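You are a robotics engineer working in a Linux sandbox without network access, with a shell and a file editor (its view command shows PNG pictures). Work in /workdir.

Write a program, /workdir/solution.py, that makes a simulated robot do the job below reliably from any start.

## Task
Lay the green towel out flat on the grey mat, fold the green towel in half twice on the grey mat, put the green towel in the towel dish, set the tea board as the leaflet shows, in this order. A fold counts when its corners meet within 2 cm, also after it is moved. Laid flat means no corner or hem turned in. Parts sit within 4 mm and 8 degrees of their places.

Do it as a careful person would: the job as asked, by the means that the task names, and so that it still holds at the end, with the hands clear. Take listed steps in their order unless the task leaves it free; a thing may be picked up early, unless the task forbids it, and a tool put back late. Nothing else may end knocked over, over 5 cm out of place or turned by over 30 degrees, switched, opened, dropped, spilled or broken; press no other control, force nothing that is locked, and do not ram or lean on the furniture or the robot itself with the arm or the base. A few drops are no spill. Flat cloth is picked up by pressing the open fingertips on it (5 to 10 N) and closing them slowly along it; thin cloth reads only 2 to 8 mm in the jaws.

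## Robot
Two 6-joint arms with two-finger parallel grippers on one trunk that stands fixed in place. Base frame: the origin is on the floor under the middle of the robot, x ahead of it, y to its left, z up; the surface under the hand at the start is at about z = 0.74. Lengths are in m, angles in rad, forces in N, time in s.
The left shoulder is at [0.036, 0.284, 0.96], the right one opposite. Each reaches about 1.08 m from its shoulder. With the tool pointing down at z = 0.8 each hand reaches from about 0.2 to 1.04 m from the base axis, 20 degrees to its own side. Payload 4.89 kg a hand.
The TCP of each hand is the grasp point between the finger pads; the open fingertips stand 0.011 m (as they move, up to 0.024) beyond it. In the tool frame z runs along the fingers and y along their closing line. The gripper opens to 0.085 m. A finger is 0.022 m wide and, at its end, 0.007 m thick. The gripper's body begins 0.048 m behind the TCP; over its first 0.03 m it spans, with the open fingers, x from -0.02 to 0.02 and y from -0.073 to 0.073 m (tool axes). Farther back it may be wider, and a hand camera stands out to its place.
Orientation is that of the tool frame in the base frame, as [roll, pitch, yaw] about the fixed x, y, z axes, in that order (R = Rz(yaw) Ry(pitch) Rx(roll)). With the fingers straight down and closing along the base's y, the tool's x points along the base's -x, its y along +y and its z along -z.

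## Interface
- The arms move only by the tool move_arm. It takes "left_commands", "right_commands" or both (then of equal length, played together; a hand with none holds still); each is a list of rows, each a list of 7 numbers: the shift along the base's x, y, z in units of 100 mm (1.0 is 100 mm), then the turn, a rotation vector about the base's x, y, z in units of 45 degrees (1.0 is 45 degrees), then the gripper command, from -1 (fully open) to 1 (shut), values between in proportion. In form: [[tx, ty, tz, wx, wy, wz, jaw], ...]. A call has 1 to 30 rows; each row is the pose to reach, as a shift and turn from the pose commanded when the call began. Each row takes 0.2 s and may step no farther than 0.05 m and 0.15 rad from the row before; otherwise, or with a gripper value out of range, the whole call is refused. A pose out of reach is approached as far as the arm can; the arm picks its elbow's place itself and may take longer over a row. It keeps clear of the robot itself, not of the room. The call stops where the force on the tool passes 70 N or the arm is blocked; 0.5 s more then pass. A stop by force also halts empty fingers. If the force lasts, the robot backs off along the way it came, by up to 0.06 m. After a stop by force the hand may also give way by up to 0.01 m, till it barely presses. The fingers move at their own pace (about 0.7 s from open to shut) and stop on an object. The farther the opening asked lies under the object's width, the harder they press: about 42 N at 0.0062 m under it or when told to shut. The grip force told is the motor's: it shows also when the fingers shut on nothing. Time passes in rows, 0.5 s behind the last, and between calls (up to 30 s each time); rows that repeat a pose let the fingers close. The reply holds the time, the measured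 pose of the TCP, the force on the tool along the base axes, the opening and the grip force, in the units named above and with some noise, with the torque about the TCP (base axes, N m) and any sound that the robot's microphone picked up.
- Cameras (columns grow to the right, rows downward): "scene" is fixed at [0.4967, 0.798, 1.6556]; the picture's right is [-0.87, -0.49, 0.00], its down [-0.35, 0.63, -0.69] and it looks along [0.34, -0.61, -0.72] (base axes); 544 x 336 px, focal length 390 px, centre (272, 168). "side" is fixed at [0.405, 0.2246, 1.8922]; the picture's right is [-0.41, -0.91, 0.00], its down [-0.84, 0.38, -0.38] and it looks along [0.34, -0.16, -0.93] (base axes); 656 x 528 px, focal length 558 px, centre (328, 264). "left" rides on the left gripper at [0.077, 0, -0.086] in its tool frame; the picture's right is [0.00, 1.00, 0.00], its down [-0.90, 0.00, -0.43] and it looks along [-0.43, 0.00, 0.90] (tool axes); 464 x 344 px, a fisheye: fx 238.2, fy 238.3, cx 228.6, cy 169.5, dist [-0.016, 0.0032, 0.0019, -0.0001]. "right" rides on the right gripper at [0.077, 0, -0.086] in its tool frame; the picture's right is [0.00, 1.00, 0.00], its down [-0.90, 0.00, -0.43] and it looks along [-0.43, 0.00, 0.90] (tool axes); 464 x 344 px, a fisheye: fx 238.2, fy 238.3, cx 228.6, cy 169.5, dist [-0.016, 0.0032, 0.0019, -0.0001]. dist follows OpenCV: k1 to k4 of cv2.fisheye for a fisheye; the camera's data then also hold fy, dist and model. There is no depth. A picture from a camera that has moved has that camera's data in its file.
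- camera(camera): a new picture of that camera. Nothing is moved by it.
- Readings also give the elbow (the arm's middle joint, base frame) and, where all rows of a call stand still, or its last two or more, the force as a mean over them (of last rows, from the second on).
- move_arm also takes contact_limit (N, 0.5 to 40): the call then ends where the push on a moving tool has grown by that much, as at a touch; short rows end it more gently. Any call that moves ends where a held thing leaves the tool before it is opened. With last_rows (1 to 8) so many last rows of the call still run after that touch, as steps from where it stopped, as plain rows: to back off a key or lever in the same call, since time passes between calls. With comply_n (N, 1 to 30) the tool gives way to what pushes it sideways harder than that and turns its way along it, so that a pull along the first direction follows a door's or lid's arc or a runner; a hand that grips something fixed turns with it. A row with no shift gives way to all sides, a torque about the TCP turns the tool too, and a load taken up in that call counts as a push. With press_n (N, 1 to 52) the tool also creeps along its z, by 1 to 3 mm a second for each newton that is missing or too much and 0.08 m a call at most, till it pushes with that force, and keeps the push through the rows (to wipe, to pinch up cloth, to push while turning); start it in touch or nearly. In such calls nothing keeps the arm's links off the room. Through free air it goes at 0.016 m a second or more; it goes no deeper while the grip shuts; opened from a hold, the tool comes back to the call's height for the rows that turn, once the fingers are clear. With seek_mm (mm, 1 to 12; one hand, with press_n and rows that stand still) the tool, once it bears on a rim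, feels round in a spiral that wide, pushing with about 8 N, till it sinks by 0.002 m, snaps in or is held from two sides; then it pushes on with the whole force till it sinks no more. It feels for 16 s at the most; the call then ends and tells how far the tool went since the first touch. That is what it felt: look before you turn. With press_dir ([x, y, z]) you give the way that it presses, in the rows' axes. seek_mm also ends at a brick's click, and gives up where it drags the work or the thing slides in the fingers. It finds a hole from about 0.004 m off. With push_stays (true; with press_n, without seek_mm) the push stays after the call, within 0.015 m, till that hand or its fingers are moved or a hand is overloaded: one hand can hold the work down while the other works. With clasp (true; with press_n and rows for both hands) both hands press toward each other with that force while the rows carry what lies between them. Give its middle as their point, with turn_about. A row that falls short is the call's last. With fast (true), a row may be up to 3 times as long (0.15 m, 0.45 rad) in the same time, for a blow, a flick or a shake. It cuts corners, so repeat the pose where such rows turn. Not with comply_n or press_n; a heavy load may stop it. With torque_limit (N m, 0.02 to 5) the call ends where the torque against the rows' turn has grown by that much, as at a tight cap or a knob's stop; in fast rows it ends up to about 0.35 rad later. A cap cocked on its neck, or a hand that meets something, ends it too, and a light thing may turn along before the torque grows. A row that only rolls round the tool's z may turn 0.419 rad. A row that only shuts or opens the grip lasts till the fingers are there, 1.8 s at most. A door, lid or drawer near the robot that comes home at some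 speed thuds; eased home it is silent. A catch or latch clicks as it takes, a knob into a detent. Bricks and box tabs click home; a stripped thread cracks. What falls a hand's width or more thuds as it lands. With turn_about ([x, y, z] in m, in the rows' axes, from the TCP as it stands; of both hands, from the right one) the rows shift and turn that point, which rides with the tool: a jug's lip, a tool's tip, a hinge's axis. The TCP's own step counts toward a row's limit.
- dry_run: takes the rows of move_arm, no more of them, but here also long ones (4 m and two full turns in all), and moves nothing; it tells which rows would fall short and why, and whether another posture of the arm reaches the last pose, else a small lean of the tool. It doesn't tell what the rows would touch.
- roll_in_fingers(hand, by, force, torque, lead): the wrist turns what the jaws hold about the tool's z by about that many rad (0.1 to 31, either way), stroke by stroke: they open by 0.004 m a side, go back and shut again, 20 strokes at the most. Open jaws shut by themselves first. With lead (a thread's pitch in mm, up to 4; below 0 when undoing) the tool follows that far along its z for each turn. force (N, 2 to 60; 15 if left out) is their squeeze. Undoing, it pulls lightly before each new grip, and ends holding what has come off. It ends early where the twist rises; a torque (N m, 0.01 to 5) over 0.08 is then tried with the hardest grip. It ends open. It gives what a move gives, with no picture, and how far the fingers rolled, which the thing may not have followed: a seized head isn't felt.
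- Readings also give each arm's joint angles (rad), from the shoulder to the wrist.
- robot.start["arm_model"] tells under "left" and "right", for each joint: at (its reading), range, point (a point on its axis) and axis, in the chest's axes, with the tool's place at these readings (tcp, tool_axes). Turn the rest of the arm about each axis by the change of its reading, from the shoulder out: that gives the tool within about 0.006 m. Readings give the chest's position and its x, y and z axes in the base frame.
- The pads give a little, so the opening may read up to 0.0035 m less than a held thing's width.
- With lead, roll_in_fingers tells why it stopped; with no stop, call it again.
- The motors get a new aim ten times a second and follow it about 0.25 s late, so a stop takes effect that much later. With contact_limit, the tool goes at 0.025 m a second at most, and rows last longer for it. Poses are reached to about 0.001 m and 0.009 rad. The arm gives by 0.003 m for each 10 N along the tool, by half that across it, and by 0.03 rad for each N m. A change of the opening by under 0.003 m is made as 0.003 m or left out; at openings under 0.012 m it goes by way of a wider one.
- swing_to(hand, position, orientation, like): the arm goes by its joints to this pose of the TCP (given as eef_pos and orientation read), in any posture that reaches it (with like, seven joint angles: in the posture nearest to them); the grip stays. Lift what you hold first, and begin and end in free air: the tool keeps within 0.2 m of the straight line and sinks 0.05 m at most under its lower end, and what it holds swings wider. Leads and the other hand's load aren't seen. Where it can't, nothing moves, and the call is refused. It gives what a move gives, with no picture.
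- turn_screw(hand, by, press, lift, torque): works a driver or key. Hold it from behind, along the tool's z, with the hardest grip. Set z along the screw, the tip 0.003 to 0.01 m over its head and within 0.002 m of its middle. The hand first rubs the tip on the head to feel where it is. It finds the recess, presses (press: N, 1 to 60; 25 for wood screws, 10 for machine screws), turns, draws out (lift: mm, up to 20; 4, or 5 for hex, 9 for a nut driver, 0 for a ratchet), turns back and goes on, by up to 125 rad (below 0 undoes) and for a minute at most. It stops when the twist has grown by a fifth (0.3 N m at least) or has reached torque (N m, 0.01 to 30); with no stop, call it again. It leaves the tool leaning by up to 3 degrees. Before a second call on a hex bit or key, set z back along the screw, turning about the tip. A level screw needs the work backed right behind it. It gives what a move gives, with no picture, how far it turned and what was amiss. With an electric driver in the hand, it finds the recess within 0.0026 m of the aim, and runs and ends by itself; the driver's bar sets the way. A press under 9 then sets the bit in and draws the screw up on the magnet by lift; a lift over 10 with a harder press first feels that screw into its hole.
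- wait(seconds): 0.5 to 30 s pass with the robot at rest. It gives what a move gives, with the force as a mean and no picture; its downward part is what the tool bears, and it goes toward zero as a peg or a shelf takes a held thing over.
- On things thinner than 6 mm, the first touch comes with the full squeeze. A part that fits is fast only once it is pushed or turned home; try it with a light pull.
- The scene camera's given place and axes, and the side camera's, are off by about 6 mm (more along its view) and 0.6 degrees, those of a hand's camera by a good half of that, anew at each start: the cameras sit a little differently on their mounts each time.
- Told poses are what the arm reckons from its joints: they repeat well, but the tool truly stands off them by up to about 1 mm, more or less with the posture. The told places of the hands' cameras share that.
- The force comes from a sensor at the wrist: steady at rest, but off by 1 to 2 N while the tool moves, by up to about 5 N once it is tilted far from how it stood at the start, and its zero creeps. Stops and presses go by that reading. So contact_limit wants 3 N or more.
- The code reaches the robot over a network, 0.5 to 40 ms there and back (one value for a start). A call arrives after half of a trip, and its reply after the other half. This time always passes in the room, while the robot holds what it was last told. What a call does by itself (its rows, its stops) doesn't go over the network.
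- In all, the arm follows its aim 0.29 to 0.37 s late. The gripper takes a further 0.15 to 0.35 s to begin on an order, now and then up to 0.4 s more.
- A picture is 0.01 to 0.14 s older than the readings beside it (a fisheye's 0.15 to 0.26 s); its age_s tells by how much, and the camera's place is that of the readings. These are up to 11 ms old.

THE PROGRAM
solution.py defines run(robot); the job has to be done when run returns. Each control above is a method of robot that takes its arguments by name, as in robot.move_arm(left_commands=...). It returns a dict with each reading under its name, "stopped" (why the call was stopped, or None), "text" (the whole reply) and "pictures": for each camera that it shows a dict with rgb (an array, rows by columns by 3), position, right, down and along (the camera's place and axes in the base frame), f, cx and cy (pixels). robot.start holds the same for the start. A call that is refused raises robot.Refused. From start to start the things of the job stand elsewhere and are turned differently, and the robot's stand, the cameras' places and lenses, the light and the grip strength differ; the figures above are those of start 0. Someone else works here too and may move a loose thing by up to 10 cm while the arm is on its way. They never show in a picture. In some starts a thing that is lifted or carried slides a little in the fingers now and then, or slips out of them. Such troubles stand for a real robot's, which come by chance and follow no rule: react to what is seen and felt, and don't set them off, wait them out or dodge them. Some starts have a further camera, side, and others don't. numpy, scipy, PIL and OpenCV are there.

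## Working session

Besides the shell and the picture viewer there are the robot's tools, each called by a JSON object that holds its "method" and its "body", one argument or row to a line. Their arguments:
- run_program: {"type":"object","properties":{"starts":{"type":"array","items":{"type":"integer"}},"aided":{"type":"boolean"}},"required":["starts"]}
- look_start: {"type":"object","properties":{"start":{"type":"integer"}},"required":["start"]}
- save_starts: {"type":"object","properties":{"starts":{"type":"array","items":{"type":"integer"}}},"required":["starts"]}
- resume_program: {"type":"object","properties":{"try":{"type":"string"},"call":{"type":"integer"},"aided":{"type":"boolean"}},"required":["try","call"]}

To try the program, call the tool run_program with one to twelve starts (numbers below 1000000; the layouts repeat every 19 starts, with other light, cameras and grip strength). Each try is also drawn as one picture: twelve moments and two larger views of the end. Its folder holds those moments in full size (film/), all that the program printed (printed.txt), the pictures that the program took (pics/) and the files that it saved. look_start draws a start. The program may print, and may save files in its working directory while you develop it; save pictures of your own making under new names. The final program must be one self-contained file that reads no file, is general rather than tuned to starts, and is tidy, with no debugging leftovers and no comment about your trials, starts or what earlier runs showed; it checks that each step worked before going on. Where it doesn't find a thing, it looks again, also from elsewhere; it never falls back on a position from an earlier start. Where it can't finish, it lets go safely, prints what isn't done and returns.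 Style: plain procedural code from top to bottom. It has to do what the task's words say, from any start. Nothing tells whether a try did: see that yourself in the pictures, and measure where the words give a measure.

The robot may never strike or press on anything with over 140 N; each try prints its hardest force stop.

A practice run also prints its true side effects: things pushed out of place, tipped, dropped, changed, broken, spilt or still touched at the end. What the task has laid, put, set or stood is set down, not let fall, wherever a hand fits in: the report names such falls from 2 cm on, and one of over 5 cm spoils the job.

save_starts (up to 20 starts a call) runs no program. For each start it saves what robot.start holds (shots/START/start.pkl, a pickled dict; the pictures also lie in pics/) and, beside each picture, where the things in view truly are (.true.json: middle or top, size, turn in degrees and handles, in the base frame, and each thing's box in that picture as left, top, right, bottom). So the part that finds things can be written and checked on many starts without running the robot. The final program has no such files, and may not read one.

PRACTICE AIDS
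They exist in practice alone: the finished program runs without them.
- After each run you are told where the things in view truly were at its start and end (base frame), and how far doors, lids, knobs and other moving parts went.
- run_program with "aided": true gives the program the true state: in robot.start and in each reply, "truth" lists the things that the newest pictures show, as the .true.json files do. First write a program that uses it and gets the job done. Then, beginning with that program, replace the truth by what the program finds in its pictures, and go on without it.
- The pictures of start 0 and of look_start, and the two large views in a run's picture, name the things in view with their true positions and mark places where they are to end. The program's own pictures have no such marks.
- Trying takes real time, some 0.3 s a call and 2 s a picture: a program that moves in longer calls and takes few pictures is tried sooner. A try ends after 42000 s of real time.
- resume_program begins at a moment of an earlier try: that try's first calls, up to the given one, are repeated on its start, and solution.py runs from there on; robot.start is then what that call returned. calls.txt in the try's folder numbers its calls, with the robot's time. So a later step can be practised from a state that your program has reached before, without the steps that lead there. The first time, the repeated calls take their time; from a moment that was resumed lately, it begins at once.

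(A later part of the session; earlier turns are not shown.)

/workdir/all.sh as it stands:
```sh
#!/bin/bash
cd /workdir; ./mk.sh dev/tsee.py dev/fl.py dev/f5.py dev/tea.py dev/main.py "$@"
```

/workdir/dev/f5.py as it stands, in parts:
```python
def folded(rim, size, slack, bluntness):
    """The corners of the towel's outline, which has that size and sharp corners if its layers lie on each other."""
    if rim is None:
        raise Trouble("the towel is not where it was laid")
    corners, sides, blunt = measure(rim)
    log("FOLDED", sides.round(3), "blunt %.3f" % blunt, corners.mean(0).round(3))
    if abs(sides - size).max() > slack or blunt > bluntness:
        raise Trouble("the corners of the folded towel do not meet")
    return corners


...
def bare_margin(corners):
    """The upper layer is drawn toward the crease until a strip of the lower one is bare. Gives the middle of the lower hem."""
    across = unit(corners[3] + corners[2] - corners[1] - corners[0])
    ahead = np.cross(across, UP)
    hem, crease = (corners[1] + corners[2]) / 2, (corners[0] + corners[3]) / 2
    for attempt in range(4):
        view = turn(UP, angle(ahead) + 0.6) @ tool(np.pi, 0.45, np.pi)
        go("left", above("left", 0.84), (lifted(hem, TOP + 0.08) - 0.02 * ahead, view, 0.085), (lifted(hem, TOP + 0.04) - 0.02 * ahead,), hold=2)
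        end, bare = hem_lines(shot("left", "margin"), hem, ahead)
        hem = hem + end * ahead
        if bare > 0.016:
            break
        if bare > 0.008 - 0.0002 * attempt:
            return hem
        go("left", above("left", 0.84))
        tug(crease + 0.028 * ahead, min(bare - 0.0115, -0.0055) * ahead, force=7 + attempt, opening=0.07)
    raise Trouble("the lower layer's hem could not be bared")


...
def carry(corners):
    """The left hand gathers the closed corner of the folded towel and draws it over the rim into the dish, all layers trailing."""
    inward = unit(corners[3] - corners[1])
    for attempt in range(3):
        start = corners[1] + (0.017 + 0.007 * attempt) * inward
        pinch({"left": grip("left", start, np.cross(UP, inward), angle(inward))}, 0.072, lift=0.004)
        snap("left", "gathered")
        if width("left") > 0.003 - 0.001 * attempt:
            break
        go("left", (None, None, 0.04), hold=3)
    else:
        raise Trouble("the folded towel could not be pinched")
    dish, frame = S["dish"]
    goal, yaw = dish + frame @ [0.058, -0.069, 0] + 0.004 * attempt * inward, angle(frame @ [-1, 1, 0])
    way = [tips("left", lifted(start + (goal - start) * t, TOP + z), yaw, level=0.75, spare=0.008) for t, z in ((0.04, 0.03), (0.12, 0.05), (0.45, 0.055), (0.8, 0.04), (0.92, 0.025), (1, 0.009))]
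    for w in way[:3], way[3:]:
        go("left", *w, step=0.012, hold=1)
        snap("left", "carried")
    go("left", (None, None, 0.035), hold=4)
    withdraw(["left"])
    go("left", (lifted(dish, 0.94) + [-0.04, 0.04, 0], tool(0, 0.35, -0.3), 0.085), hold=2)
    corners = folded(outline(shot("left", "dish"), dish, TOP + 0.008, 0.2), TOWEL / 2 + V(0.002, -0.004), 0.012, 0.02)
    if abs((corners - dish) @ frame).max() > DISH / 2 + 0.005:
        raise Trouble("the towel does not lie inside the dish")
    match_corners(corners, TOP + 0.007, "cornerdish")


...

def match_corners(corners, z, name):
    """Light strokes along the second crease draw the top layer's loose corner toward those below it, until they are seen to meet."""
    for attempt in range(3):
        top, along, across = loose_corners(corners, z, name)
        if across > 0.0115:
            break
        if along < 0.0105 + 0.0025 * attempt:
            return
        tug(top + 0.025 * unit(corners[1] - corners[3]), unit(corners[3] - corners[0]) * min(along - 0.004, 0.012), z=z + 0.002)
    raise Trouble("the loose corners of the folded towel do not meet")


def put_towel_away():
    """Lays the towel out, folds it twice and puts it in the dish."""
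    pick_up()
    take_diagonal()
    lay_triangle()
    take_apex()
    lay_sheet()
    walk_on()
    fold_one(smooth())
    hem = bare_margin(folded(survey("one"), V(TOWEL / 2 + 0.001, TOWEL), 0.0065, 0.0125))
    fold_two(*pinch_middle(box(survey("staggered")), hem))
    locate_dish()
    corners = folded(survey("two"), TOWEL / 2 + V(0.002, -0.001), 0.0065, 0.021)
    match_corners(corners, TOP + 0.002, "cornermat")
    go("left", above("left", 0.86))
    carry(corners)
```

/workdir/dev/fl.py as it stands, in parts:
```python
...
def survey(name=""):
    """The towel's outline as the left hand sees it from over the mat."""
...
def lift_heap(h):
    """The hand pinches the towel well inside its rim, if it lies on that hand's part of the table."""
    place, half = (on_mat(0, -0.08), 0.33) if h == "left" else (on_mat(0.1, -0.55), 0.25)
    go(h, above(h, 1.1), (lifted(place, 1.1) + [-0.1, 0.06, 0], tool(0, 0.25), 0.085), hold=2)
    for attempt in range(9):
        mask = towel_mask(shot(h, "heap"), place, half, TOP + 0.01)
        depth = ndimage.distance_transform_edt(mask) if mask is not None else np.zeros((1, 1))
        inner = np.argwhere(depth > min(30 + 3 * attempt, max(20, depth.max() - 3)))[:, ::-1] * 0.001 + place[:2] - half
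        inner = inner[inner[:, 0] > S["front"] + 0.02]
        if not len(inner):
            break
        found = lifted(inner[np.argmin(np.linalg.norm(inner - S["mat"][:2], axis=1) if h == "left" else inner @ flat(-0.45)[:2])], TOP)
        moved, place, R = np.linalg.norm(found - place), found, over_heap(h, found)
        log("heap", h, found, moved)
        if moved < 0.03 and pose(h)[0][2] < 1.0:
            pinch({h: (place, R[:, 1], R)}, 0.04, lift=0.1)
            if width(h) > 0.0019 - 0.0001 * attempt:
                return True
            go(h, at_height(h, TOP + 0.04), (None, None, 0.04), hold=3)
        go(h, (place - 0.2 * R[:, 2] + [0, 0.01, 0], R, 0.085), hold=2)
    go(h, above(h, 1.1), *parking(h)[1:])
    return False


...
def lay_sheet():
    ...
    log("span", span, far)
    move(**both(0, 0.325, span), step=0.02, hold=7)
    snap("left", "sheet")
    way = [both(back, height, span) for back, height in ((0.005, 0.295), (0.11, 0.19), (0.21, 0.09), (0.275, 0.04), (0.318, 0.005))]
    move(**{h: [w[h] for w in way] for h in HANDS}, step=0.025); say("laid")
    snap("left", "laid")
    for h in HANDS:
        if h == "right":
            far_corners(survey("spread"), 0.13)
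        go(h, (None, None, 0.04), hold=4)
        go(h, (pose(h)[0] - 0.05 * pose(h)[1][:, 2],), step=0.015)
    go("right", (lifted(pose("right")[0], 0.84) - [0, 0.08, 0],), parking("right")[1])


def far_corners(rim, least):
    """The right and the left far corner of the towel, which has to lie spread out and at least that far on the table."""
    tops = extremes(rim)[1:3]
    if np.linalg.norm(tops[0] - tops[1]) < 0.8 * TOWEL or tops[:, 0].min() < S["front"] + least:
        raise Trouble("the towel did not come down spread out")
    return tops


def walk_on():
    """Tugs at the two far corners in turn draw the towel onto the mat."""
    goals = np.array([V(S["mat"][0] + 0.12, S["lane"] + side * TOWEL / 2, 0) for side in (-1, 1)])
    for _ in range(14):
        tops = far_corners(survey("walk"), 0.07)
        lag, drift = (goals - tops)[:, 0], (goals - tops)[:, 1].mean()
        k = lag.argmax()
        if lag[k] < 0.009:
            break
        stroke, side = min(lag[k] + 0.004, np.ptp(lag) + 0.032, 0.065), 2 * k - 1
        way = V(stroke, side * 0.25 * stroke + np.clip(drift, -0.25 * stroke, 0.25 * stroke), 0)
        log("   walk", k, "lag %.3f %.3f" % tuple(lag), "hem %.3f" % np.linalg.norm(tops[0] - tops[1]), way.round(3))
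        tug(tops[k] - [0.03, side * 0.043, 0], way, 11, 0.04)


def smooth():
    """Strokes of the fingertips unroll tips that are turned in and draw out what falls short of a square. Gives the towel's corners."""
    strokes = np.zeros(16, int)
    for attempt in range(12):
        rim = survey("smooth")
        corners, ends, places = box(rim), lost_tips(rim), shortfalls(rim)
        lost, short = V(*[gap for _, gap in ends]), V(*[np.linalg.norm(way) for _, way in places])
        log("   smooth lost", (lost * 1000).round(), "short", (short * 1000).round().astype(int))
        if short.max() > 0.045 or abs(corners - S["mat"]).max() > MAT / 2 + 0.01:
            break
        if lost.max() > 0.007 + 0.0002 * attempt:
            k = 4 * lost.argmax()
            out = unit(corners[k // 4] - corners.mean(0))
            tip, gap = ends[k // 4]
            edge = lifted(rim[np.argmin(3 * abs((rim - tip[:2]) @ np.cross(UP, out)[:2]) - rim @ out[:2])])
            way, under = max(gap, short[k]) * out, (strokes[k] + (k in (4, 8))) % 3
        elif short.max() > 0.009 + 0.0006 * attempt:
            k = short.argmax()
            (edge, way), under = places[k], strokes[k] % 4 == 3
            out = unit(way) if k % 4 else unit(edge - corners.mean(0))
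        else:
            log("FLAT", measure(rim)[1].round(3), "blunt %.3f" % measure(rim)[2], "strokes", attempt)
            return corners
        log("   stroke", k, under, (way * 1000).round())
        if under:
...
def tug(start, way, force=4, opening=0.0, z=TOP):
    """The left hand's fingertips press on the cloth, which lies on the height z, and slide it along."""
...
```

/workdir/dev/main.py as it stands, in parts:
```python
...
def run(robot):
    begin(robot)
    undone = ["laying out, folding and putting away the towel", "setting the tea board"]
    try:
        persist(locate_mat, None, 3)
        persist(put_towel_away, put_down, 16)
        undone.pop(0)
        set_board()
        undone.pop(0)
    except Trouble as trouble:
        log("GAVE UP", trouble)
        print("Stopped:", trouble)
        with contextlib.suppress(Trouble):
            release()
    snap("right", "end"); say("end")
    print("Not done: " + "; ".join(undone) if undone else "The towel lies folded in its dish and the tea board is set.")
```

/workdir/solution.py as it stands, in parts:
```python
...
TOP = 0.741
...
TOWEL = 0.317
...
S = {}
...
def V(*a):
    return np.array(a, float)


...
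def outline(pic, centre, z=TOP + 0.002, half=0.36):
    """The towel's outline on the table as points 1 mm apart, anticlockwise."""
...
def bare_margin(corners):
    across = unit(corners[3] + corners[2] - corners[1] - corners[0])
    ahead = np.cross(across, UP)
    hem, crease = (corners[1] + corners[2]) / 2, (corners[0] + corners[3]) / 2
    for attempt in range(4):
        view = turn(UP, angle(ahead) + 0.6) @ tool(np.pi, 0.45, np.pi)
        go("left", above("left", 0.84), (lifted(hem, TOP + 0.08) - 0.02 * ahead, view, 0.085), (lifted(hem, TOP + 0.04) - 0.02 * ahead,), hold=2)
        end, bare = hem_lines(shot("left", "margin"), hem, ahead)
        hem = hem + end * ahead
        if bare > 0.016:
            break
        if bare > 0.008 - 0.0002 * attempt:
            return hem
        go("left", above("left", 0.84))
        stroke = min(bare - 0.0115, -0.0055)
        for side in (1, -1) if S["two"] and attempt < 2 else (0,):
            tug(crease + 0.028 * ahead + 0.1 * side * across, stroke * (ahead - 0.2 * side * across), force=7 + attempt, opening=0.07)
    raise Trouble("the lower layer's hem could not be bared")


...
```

```bash
cd /workdir && mkdir -p dev/old/v088 && cp dev/{lib,see,tsee,fl,f5,tea,main}.py dev/old/v088/ && python3 - <<'E'
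import re
def sub(f,a,b):
    s=open(f).read(); assert s.count(a)==1,(f,a,s.count(a)); open(f,'w').write(s.replace(a,b))
f='dev/f5.py'
sub(f,'''        tug(crease + 0.028 * ahead, min(bare - 0.0115, -0.0055) * ahead, force=7 + attempt, opening=0.07)
''','''        stroke = min(bare - 0.0115, -0.0055)
        for side in (1, -1) if attempt < 2 else (0,):
            tug(crease + 0.028 * ahead + 0.1 * side * across, stroke * (ahead - 0.2 * side * across), force=7 + attempt, opening=0.07)
''')
sub(f,'''def folded(rim, size, slack, bluntness):
    """The corners of the towel's outline, which has that size and sharp corners if its layers lie on each other."""''','''def folded(rim, least, most, bluntness):
    """The corners of the towel's outline. If its layers lie on each other, they are sharp and the two sides within these bounds."""''')
sub(f,"if abs(sides - size).max() > slack or blunt > bluntness:","if (sides < least).any() or (sides > most).any() or blunt > bluntness:")
sub(f,"TOWEL / 2 + V(0.002, -0.004), 0.012, 0.02)","(0.149, 0.143), (0.171, 0.1615), 0.02)")
sub(f,"V(TOWEL / 2 + 0.001, TOWEL), 0.0065, 0.0125)","(0.1515, 0.31), (0.166, 0.3235), 0.0135)")
sub(f,"TOWEL / 2 + V(0.002, -0.001), 0.0065, 0.021)","(0.1575, 0.151), (0.1667, 0.1635), 0.021)")
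sub(f,'match_corners(corners, TOP + 0.007, "cornerdish")','match_corners(corners, TOP + 0.007, 0.011, "cornerdish")')
sub(f,'match_corners(corners, TOP + 0.002, "cornermat")','match_corners(corners, TOP + 0.002, 0.0165, "cornermat")')
sub(f,"def match_corners(corners, z, name):","def match_corners(corners, z, slack, name):")
sub(f,"if along < 0.0105 + 0.0025 * attempt:","if along < min(slack + 0.0025 * attempt, 0.017):")
f='dev/fl.py'
sub(f,'far_corners(survey("spread"), 0.13)','far_corners(survey("spread"), 0.17)')
sub(f,'far_corners(survey("walk"), 0.07)','far_corners(survey("walk"), 0.1)')
sub(f,'''tops[:, 0].min() < S["front"] + least:''','''min(tops[:, 0].min() - 0.07, tops[:, 0].mean() - least) < S["front"]:''')
sub(f,"    for attempt in range(12):\n        rim = survey(\"smooth\")","    for attempt in range(9):\n        rim = survey(\"smooth\")")
sub(f,"lost, short = V(*[gap for _, gap in ends]), V(","lost, short = V(*[gap for _, gap in ends]) - 0.003 * (strokes[::4] > 0), V(")
sub(f,"if lost.max() > 0.007 + 0.0002 * attempt:","if lost.max() > 0.0075:")
sub(f,"0.009 + 0.0006 * attempt","0.009 + 0.0003 * attempt")
sub('dev/main.py',"put_down, 16)","put_down, 12)")
E
sed -i 's|^s=re.sub(r.(check_corners.*|s=re.sub(r"((?:match\|loose)_corners\\([^()]+), (?:name\|\\"\\w+\\")\\)",r"\\1)",s)|' dev/strip.py; grep -n "_corners" dev/strip.py; python3 dev/strip.py; grep -n "match_corners\|loose_corners\|name" solution.py | head -20; cat dev/tea.py
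```

```text
13:s=re.sub(r"((?:match|loose)_corners\([^()]+), (?:name|\"\w+\")\)",r"\1)",s)
unused: [] leftover: [] 1560 lines
1241:    match_corners(corners, TOP + 0.007, 0.011)
1244:def loose_corners(corners, z):
1257:def match_corners(corners, z, slack):
1260:        top, along, across = loose_corners(corners, z)
1282:    match_corners(corners, TOP + 0.002, 0.0165)
1407:    taken = {k: [spot for name, spot, *_ in done if name == k] for k in GRIPS}
1408:    loose = {k: sum(name == k for name, *_ in SETTING) - len(taken[k]) for k in GRIPS}
1534:            print(f"{job.__name__}, attempt {attempt}: {trouble}")
1537:    raise Trouble(f"{job.__name__} failed {tries} times")


# Each tea thing: its width and height where it is gripped, how far the fingertips reach under that, its radius and its height.
GRIPS = {"teapot": (0.058, 0.027, 0.016, 0.03, 0.052), "strainer": (0.041, 0.034, 0.013, 0.021, 0.039),
         "lid": (0.013, 0.025, 0.0085, 0.022, 0.032), "cup": (0.046, 0.032, 0.02, 0.023, 0.034)}
# The leaflet's steps: the thing, its place on the board, the height of its foot there, what it sits on and the foot of that.
SETTING = (("teapot", (0, 0.0355), BOARD_TOP, "big ring", BOARD_TOP), ("strainer", (0, 0.0355), 0.7785, "teapot", BOARD_TOP),
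           ("lid", (0, 0.0355), 0.81, "strainer", 0.7785), ("cup", (0.061, -0.041), BOARD_TOP, "small ring", BOARD_TOP),
           ("cup", (0, -0.041), BOARD_TOP, "small ring", BOARD_TOP), ("cup", (-0.061, -0.041), BOARD_TOP, "small ring", BOARD_TOP))


def on_board(board, spot, z):
    return lifted(board[0] + board[1] @ [*spot, 0], z)


def facing(yaw, lean):
    """The tool's axes with the camera on the side of yaw and the fingers leaned that way."""
    return tool(yaw + np.pi, lean, yaw)


def gripping(kind, place, yaw, lean):
    span, height, depth = GRIPS[kind][:3]
    R = facing(yaw, lean)
    return place + height * UP + R[:, 2] * ((depth - 0.007 * np.sin(lean)) / np.cos(lean) - tip_length(span)), R


def looking(kind, place, yaw):
    """The waypoint that brings the camera straight over a thing."""
    R = facing(yaw, 0.2)
    return place + (LOOKS[kind][0] + 0.235) * UP - R @ [0.077, 0, -0.086], R


def within_reach(p, R):
    """The right arm gets there, and its forearm stays over this table wherever it is low."""
    end = links("right", p, R)["end"]
    return feasible("right", p, R, 0.008) and (end[1] > S["side"] - 0.005 or end[2] > 1.07)


def posts(kind, place, spout=0.0):
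    """Upright cylinders (x, y, top, radius) that enclose a tea thing."""
    radius, top = GRIPS[kind][3:]
    arms = [place + k * flat(spout) for k in (-0.048, -0.038, 0.038, 0.048)] if kind == "teapot" else []
    return [(*place[:2], place[2] + top, radius)] + [(*p[:2], place[2] + top, 0.007) for p in arms]


def slab(middle, R, size, top):
    """Upright cylinders that fill a flat box."""
    return [(*(middle + R @ [u, v, 0])[:2], top, 0.012) for u in np.linspace(-1, 1, 11) * (size[0] / 2 - 0.01)
            for v in np.linspace(-1, 1, 11) * (size[1] / 2 - 0.01)]


def hand_points(p, R, opening):
    """Points on the outside of the fingers, the gripper's body and the camera."""
    tip, half = tip_length(opening), opening / 2
    finger = ((half, tip), (half + 0.008, tip), (half + 0.009, tip - 0.02), (half + 0.016, tip - 0.035), (half + 0.031, tip - 0.055), (0.07, -0.08))
    body = ((-0.02, -0.048), (-0.04, -0.08), (-0.04, -0.12), (0.05, -0.065), (0.075, -0.06), (0.1, -0.07))
    points = [(x, side * y, z) for x in (-0.012, 0, 0.012) for side in (-1, 1) for y, z in finger]
    return p + np.array(points + [(x, y, z) for y in (-0.025, 0, 0.025) for x, z in body]) @ R.T


def gaps(points, obstacles):
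    """How far each point is beside each obstacle, and how far over it."""
    obstacles = np.array(obstacles)
    return np.linalg.norm(points[:, None, :2] - obstacles[:, :2], axis=-1) - obstacles[:, 3], points[:, None, 2] - obstacles[:, 2]


def carrying(kind, source, goal, yaws, lean, obstacles):
    """Waypoints that take the held thing, upright, clear over whatever is in its way."""
    count = 3 + int(max(np.linalg.norm(goal - source) / 0.015, abs(yaws[1] - yaws[0]) / 0.13))
    rings = ((0.01, 0), (0.023, 0)) + ((0.04, 0.012), (0.055, 0.018)) * (kind == "teapot")
    underside = np.array([radius * flat(a) + height * UP for a in np.arange(0, 6.2, 0.4) for radius, height in rings])
    way, rises = [], []
    for place, yaw in zip(np.linspace(lifted(source, TABLE), lifted(goal, TABLE), count), np.linspace(*yaws, count)):
        way.append(gripping(kind, place, yaw, lean))
        beside, higher = gaps(np.r_[hand_points(*way[-1], GRIPS[kind][0]), place + underside], obstacles)
        rises.append(0.01 - higher[beside < 0.006].min(initial=0.003))
    return [(p + rise * UP, R) for (p, R), rise in zip(way, ndimage.maximum_filter1d(rises, 3))]


def choose_grip(kind, source, base, seat, goal, obstacles, stack, spouts):
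    """The hand's yaw at the source and at the goal, and its lean, that leave the most room."""
    def room(place, shown, at, yaw, lean):
        p, R = gripping(kind, place, yaw, lean)
        free = 0.2 < yaw - heading("right", place) < 2 * np.pi - 0.2
        if not (free and within_reach(p, R) and within_reach(*looking(shown, at, yaw))):
            return -1.0
        return min(0.012, np.maximum(*gaps(hand_points(p, R, GRIPS[kind][0] + 0.012), obstacles)).min())

    options, yaws = [], np.arange(0, 7.1, 0.13)
    for lean in np.arange(0, 0.85, 0.1):
        ends = {yaw: room(goal, seat, base, yaw, lean) for yaw in yaws} if not spouts else None
        for yaw in yaws:
            first, skew = room(source, kind, source, yaw, lean), abs(np.sin(yaw - spouts[0])) if spouts else 0.0
            if first < 0.001 or skew > 0.65:
                continue
            if spouts:
                ends = {end: room(goal, seat, base, end, lean) for end in yaw + wrap(spouts[1] - spouts[0]) + V(-2, 0, 2) * np.pi}
            options += [(min(first, last) + 0.2 * (first + last) - 0.012 * lean - 0.003 * skew - 0.0005 * abs(end - yaw), yaw, end, lean)
                        for end, last in ends.items() if last > 0.001]
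    for score, yaw, end, lean in sorted(options, reverse=True)[:300]:
        way = carrying(kind, source, goal, (yaw, end), lean, obstacles + stack)
        if all(within_reach(*w) for w in way + [(way[-1][0] + 0.05 * UP, way[-1][1])]):
            log("   grip", kind, "yaw %.2f -> %.2f lean %.1f room %.4f %.4f" % (yaw, end, lean, room(source, kind, source, yaw, lean), room(goal, seat, base, end, lean)))
            return yaw, end, lean
    raise Trouble("the hand has no room to grip the " + kind)


def look_for(kind, place, yaw):
    """Looks closely at a thing that should be at that place. Gives its exact middle and the picture."""
    go("right", above("right", 0.89), looking(kind, place, yaw), hold=2)
    pic = shot("right", "close_" + kind.replace(" ", "_"))
    found = find_round(pic, kind, place, place[2], 0.012)
    if not found:
        raise Trouble("the " + kind + " is not where it should be")
    seen = centred(pic, kind, found[0])
    compare(pic, kind, seen, spout_heading(pic, seen) if kind == "teapot" else None)
    return seen, pic


def survey_tea(done):
    """Looks over the tea things, from further places if any is missing. Gives the board and the things that are not yet set."""
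    things = {}
    taken = {k: [spot for name, spot, *_ in done if name == k] for k in GRIPS}
    loose = {k: sum(name == k for name, *_ in SETTING) - len(taken[k]) for k in GRIPS}
    for x, y, z in ((-0.06, -0.47, 0.28), (-0.1, -0.4, 0.24), (-0.02, -0.55, 0.3), (-0.08, -0.3, 0.3)):
        go("right", above("right", 0.92), (on_mat(x, y, z), facing(np.pi, 0.05), 0.085), hold=2)
        pic = shot("right", "tea")
        board = S["board"] = board_frame(pic, on_mat(-0.1, -0.3), S["board"][1][:, 0] if S["board"] else flat(1.0)) or S["board"]
        if board is None:
            continue
        for k in GRIPS:
            for foot in (TABLE, BOARD_TOP):
                for p in find_round(pic, k, on_mat(-0.06, -0.42), foot, 0.3) if len(things.setdefault(k, [])) < loose[k] else []:
                    known = [q for q, _ in things[k]] + [on_board(board, spot, foot) for spot in taken[k]]
                    inside = (abs((p - board[0]) @ board[1])[:2] < V(*BOARD) / 2).all()
                    if all(np.linalg.norm(p - q) > 0.03 for q in known) and inside == (foot > TABLE) and len(things[k]) < loose[k]:
                        things[k].append((p, spout_heading(pic, centred(pic, k, p)) if k == "teapot" else 0.0))
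        if all(len(things[k]) == loose[k] for k in GRIPS):
            return board, things
    raise Trouble("the " + (next(k for k in GRIPS if len(things[k]) < loose[k]) if board else "tea board") + " was not found")


def true_camera():
    """Two opposite looks at the teapot show by how much the right camera's place is still off."""
    place = survey_tea([])[1]["teapot"][0][0]
    yaws = [a for a in np.arange(0.8, 3.0, 0.2) if all(within_reach(*looking("teapot", place, a + k)) for k in (0, np.pi))]
    if yaws:
        (first, pic), (second, _) = (look_for("teapot", place, min(yaws, key=lambda a: abs(a - 1.8)) + k) for k in (0, np.pi))
        S["fix"]["right"][:3] += axes(pic) @ (second - first) / 2


def take_part(kind, place, yaw, lean):
    """Grips a tea thing, after a last look that it still stands there."""
    p, R = gripping(kind, place, yaw, lean)
    span, height, depth, _, top = GRIPS[kind]
    go("right", (lifted(p, pose("right")[0][2]), R, 0.085), (p + (top - height + depth + 0.02) * UP,), hold=2)
    if not find_round(shot("right", "hover_" + kind), kind, place, place[2], 0.005, 0.5):
        raise Trouble("the " + kind + " has been moved")
    go("right", (None, None, max(0.03, span + 0.012)))
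    if go("right", (p,), step=0.005, hold=2, contact_limit=5)["stopped"]:
        raise Trouble("the fingers met something beside the " + kind)
    go("right", (p, R, span - 0.007), hold=4); say("gripped")
    if not squeezes("right"):
        raise Trouble("the fingers missed the " + kind)
    S["laden"] = True


def lower_part(p, R, under):
    """Lowers the held thing till it bears, to that far under p at most. Gives how far over p the hand is then, and the push on it."""
    go("right", (lifted(p, pose("right")[0][2]), R), hold=3)
    free = wrench("right")
    for _ in range(4):
        stopped = go("right", (p - under * UP,), step=0.0015, contact_limit=3.5)["stopped"]
        go("right", (None,), hold=2)
        force, torque = (now - before for now, before in zip(wrench("right"), free))
        high = pose("right")[0][2] - p[2]
        log("   lowered high %.4f" % high, "force", force.round(1), "torque", torque.round(3), "w", width("right"), S["now"]["right_finger_force"])
        if not stopped or force[2] > 1.5 or high < 0.0025:
            break
    return high, torque


def let_go():
    """The fingers open a little and rise off the thing."""
    S["laden"] = False
    go("right", (None, None, min(0.085, width("right") + 0.012)), hold=4)
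    go("right", above("right", pose("right")[0][2] + 0.045), step=0.015)


def set_part(step):
    """Does one step of the leaflet, and checks that the thing then sits in its place."""
    kind, spot, foot, seat, seat_foot = SETTING[step]
    board, things = survey_tea(SETTING[:step])
    middle, frame = board
    source, spout = things[kind].pop(np.argmax([p[1] for p, _ in things[kind]]))
    if kind == "teapot":
        source, pic = look_for(kind, source, max(np.pi + V(0, -0.7, 0.7, -1.4, 1.4), key=lambda a: within_reach(*looking(kind, source, a))))
        spout = spout_heading(pic, source)
    base, wanted = on_board(board, spot, seat_foot), angle(frame[:, 1]) + np.pi / 2
    obstacles = slab(middle, frame, BOARD, BOARD_TOP + 0.003) + slab(*S["dish"], (DISH, DISH), TABLE + 0.022)
    obstacles += [post for k in things for p, a in things[k] for post in posts(k, p, a)]
    stack = [post for k, at, z, _, _ in SETTING[:step] for post in posts(k, on_board(board, at, z), wanted)]
    yaw, end, lean = choose_grip(kind, source, base, seat, lifted(base, foot), obstacles + (stack if kind == "cup" else []), stack,
                                 (spout, wanted) if kind == "teapot" else None)
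    if np.linalg.norm((source - base)[:2]) > 0.05:
        S["seat"] = look_for(seat, base, end)[0]
    goal = lifted(base if S["seat"] is None else S["seat"], foot)
    source, pic = look_for(kind, source, yaw)
    turned = wrap(spout_heading(pic, source) - spout) if kind == "teapot" else 0.0
    if abs(turned) > 0.15:
        raise Trouble("the teapot has been turned")
    way = carrying(kind, source, goal, (yaw, end - turned), lean, obstacles + stack)
    take_part(kind, source, yaw, lean)
    go("right", *way, step=0.025, hold=1); say("carried")
    # The fingertips reach under the strainer's collar, so it sinks the last bit into the teapot by itself.
    short = 0.0095 * (kind == "strainer")
    p, R = gripping(kind, goal + short * UP + turn(UP, end) @ S["nudge"], end - turned, lean)
    high, torque = lower_part(p, R, 0.008 * (not short))
    if abs(high) > 0.003:
        S["nudge"] = S["nudge"] - 0.0012 * turn(UP, -end) @ unit(np.cross(UP, torque))
        go("right", above("right", pose("right")[0][2] + 0.01), *[(p + max(high, 0) * UP, R) for p, R in way[::-1]], step=0.025)
        lower_part(*gripping(kind, source, yaw, lean), 0.008)
        raise Trouble("the " + kind + " did not go into its place")
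    let_go()
    sits, pic = look_for(kind, goal, end)
    turned = wrap(spout_heading(pic, sits) - wanted) if step < 3 else 0.0
    log("   SITS", kind, ((sits - goal)[:2] * 1000).round(1), "turned %.1f" % np.degrees(turned))
    if np.linalg.norm(sits - goal) > {"lid": 0.012, "strainer": 0.005}.get(kind, 0.0027) or kind == "teapot" and abs(turned) > 0.08:
        S["nudge"][1] -= np.clip(0.7 * (sits - goal) @ flat(end + np.pi / 2), -0.002, 0.002)
        raise Trouble("the " + kind + " does not sit in its place")


def set_board():
    """Sets the tea things on the board one by one, with the right hand."""
    S["board"] = None
    go("left", *parking("left"))
    persist(true_camera, let_go, 3)
    for step in range(len(SETTING)):
        log("STEP", step)
        S.update(seat=None, nudge=np.zeros(3))
        persist(set_part, let_go, 7, step)
    go("right", above("right", 0.95), (on_mat(-0.06, -0.4, 0.24), facing(np.pi, 0.05), 0.085), hold=2)
```

```bash
cd /workdir && ./all.sh && timeout 560 python3 dev/fake.py 0 7 2>&1 | tail -12 | cut -c1-200
```

```text
('the towel is not where it was laid',) ['return job(*args)', 'carry(corners)', 'corners = folded(outline(shot("left", "dish"), dish, TOP + 0']
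RESULT {'l': 0.0032}
put_towel_away, attempt 1: the towel is not where it was laid
The towel lies folded in its dish and the tea board is set.
0 ok 860 gap [0.047, 211.0, 2.0, 4.0] spare {'left': [0.005, 262.0], 'right': [0.008, 11.0]}
('the towel is not where it was laid',) ['return job(*args)', 'carry(corners)', 'corners = folded(outline(shot("left", "dish"), dish, TOP + 0']
RESULT {'l': 0.0032}
put_towel_away, attempt 1: the towel is not where it was laid
The towel lies folded in its dish and the tea board is set.
7 ok 859 gap [0.053, 240.0, 0.0, 7.0] spare {'left': [0.007, 242.0], 'right': [0.001, 12.0]}
```

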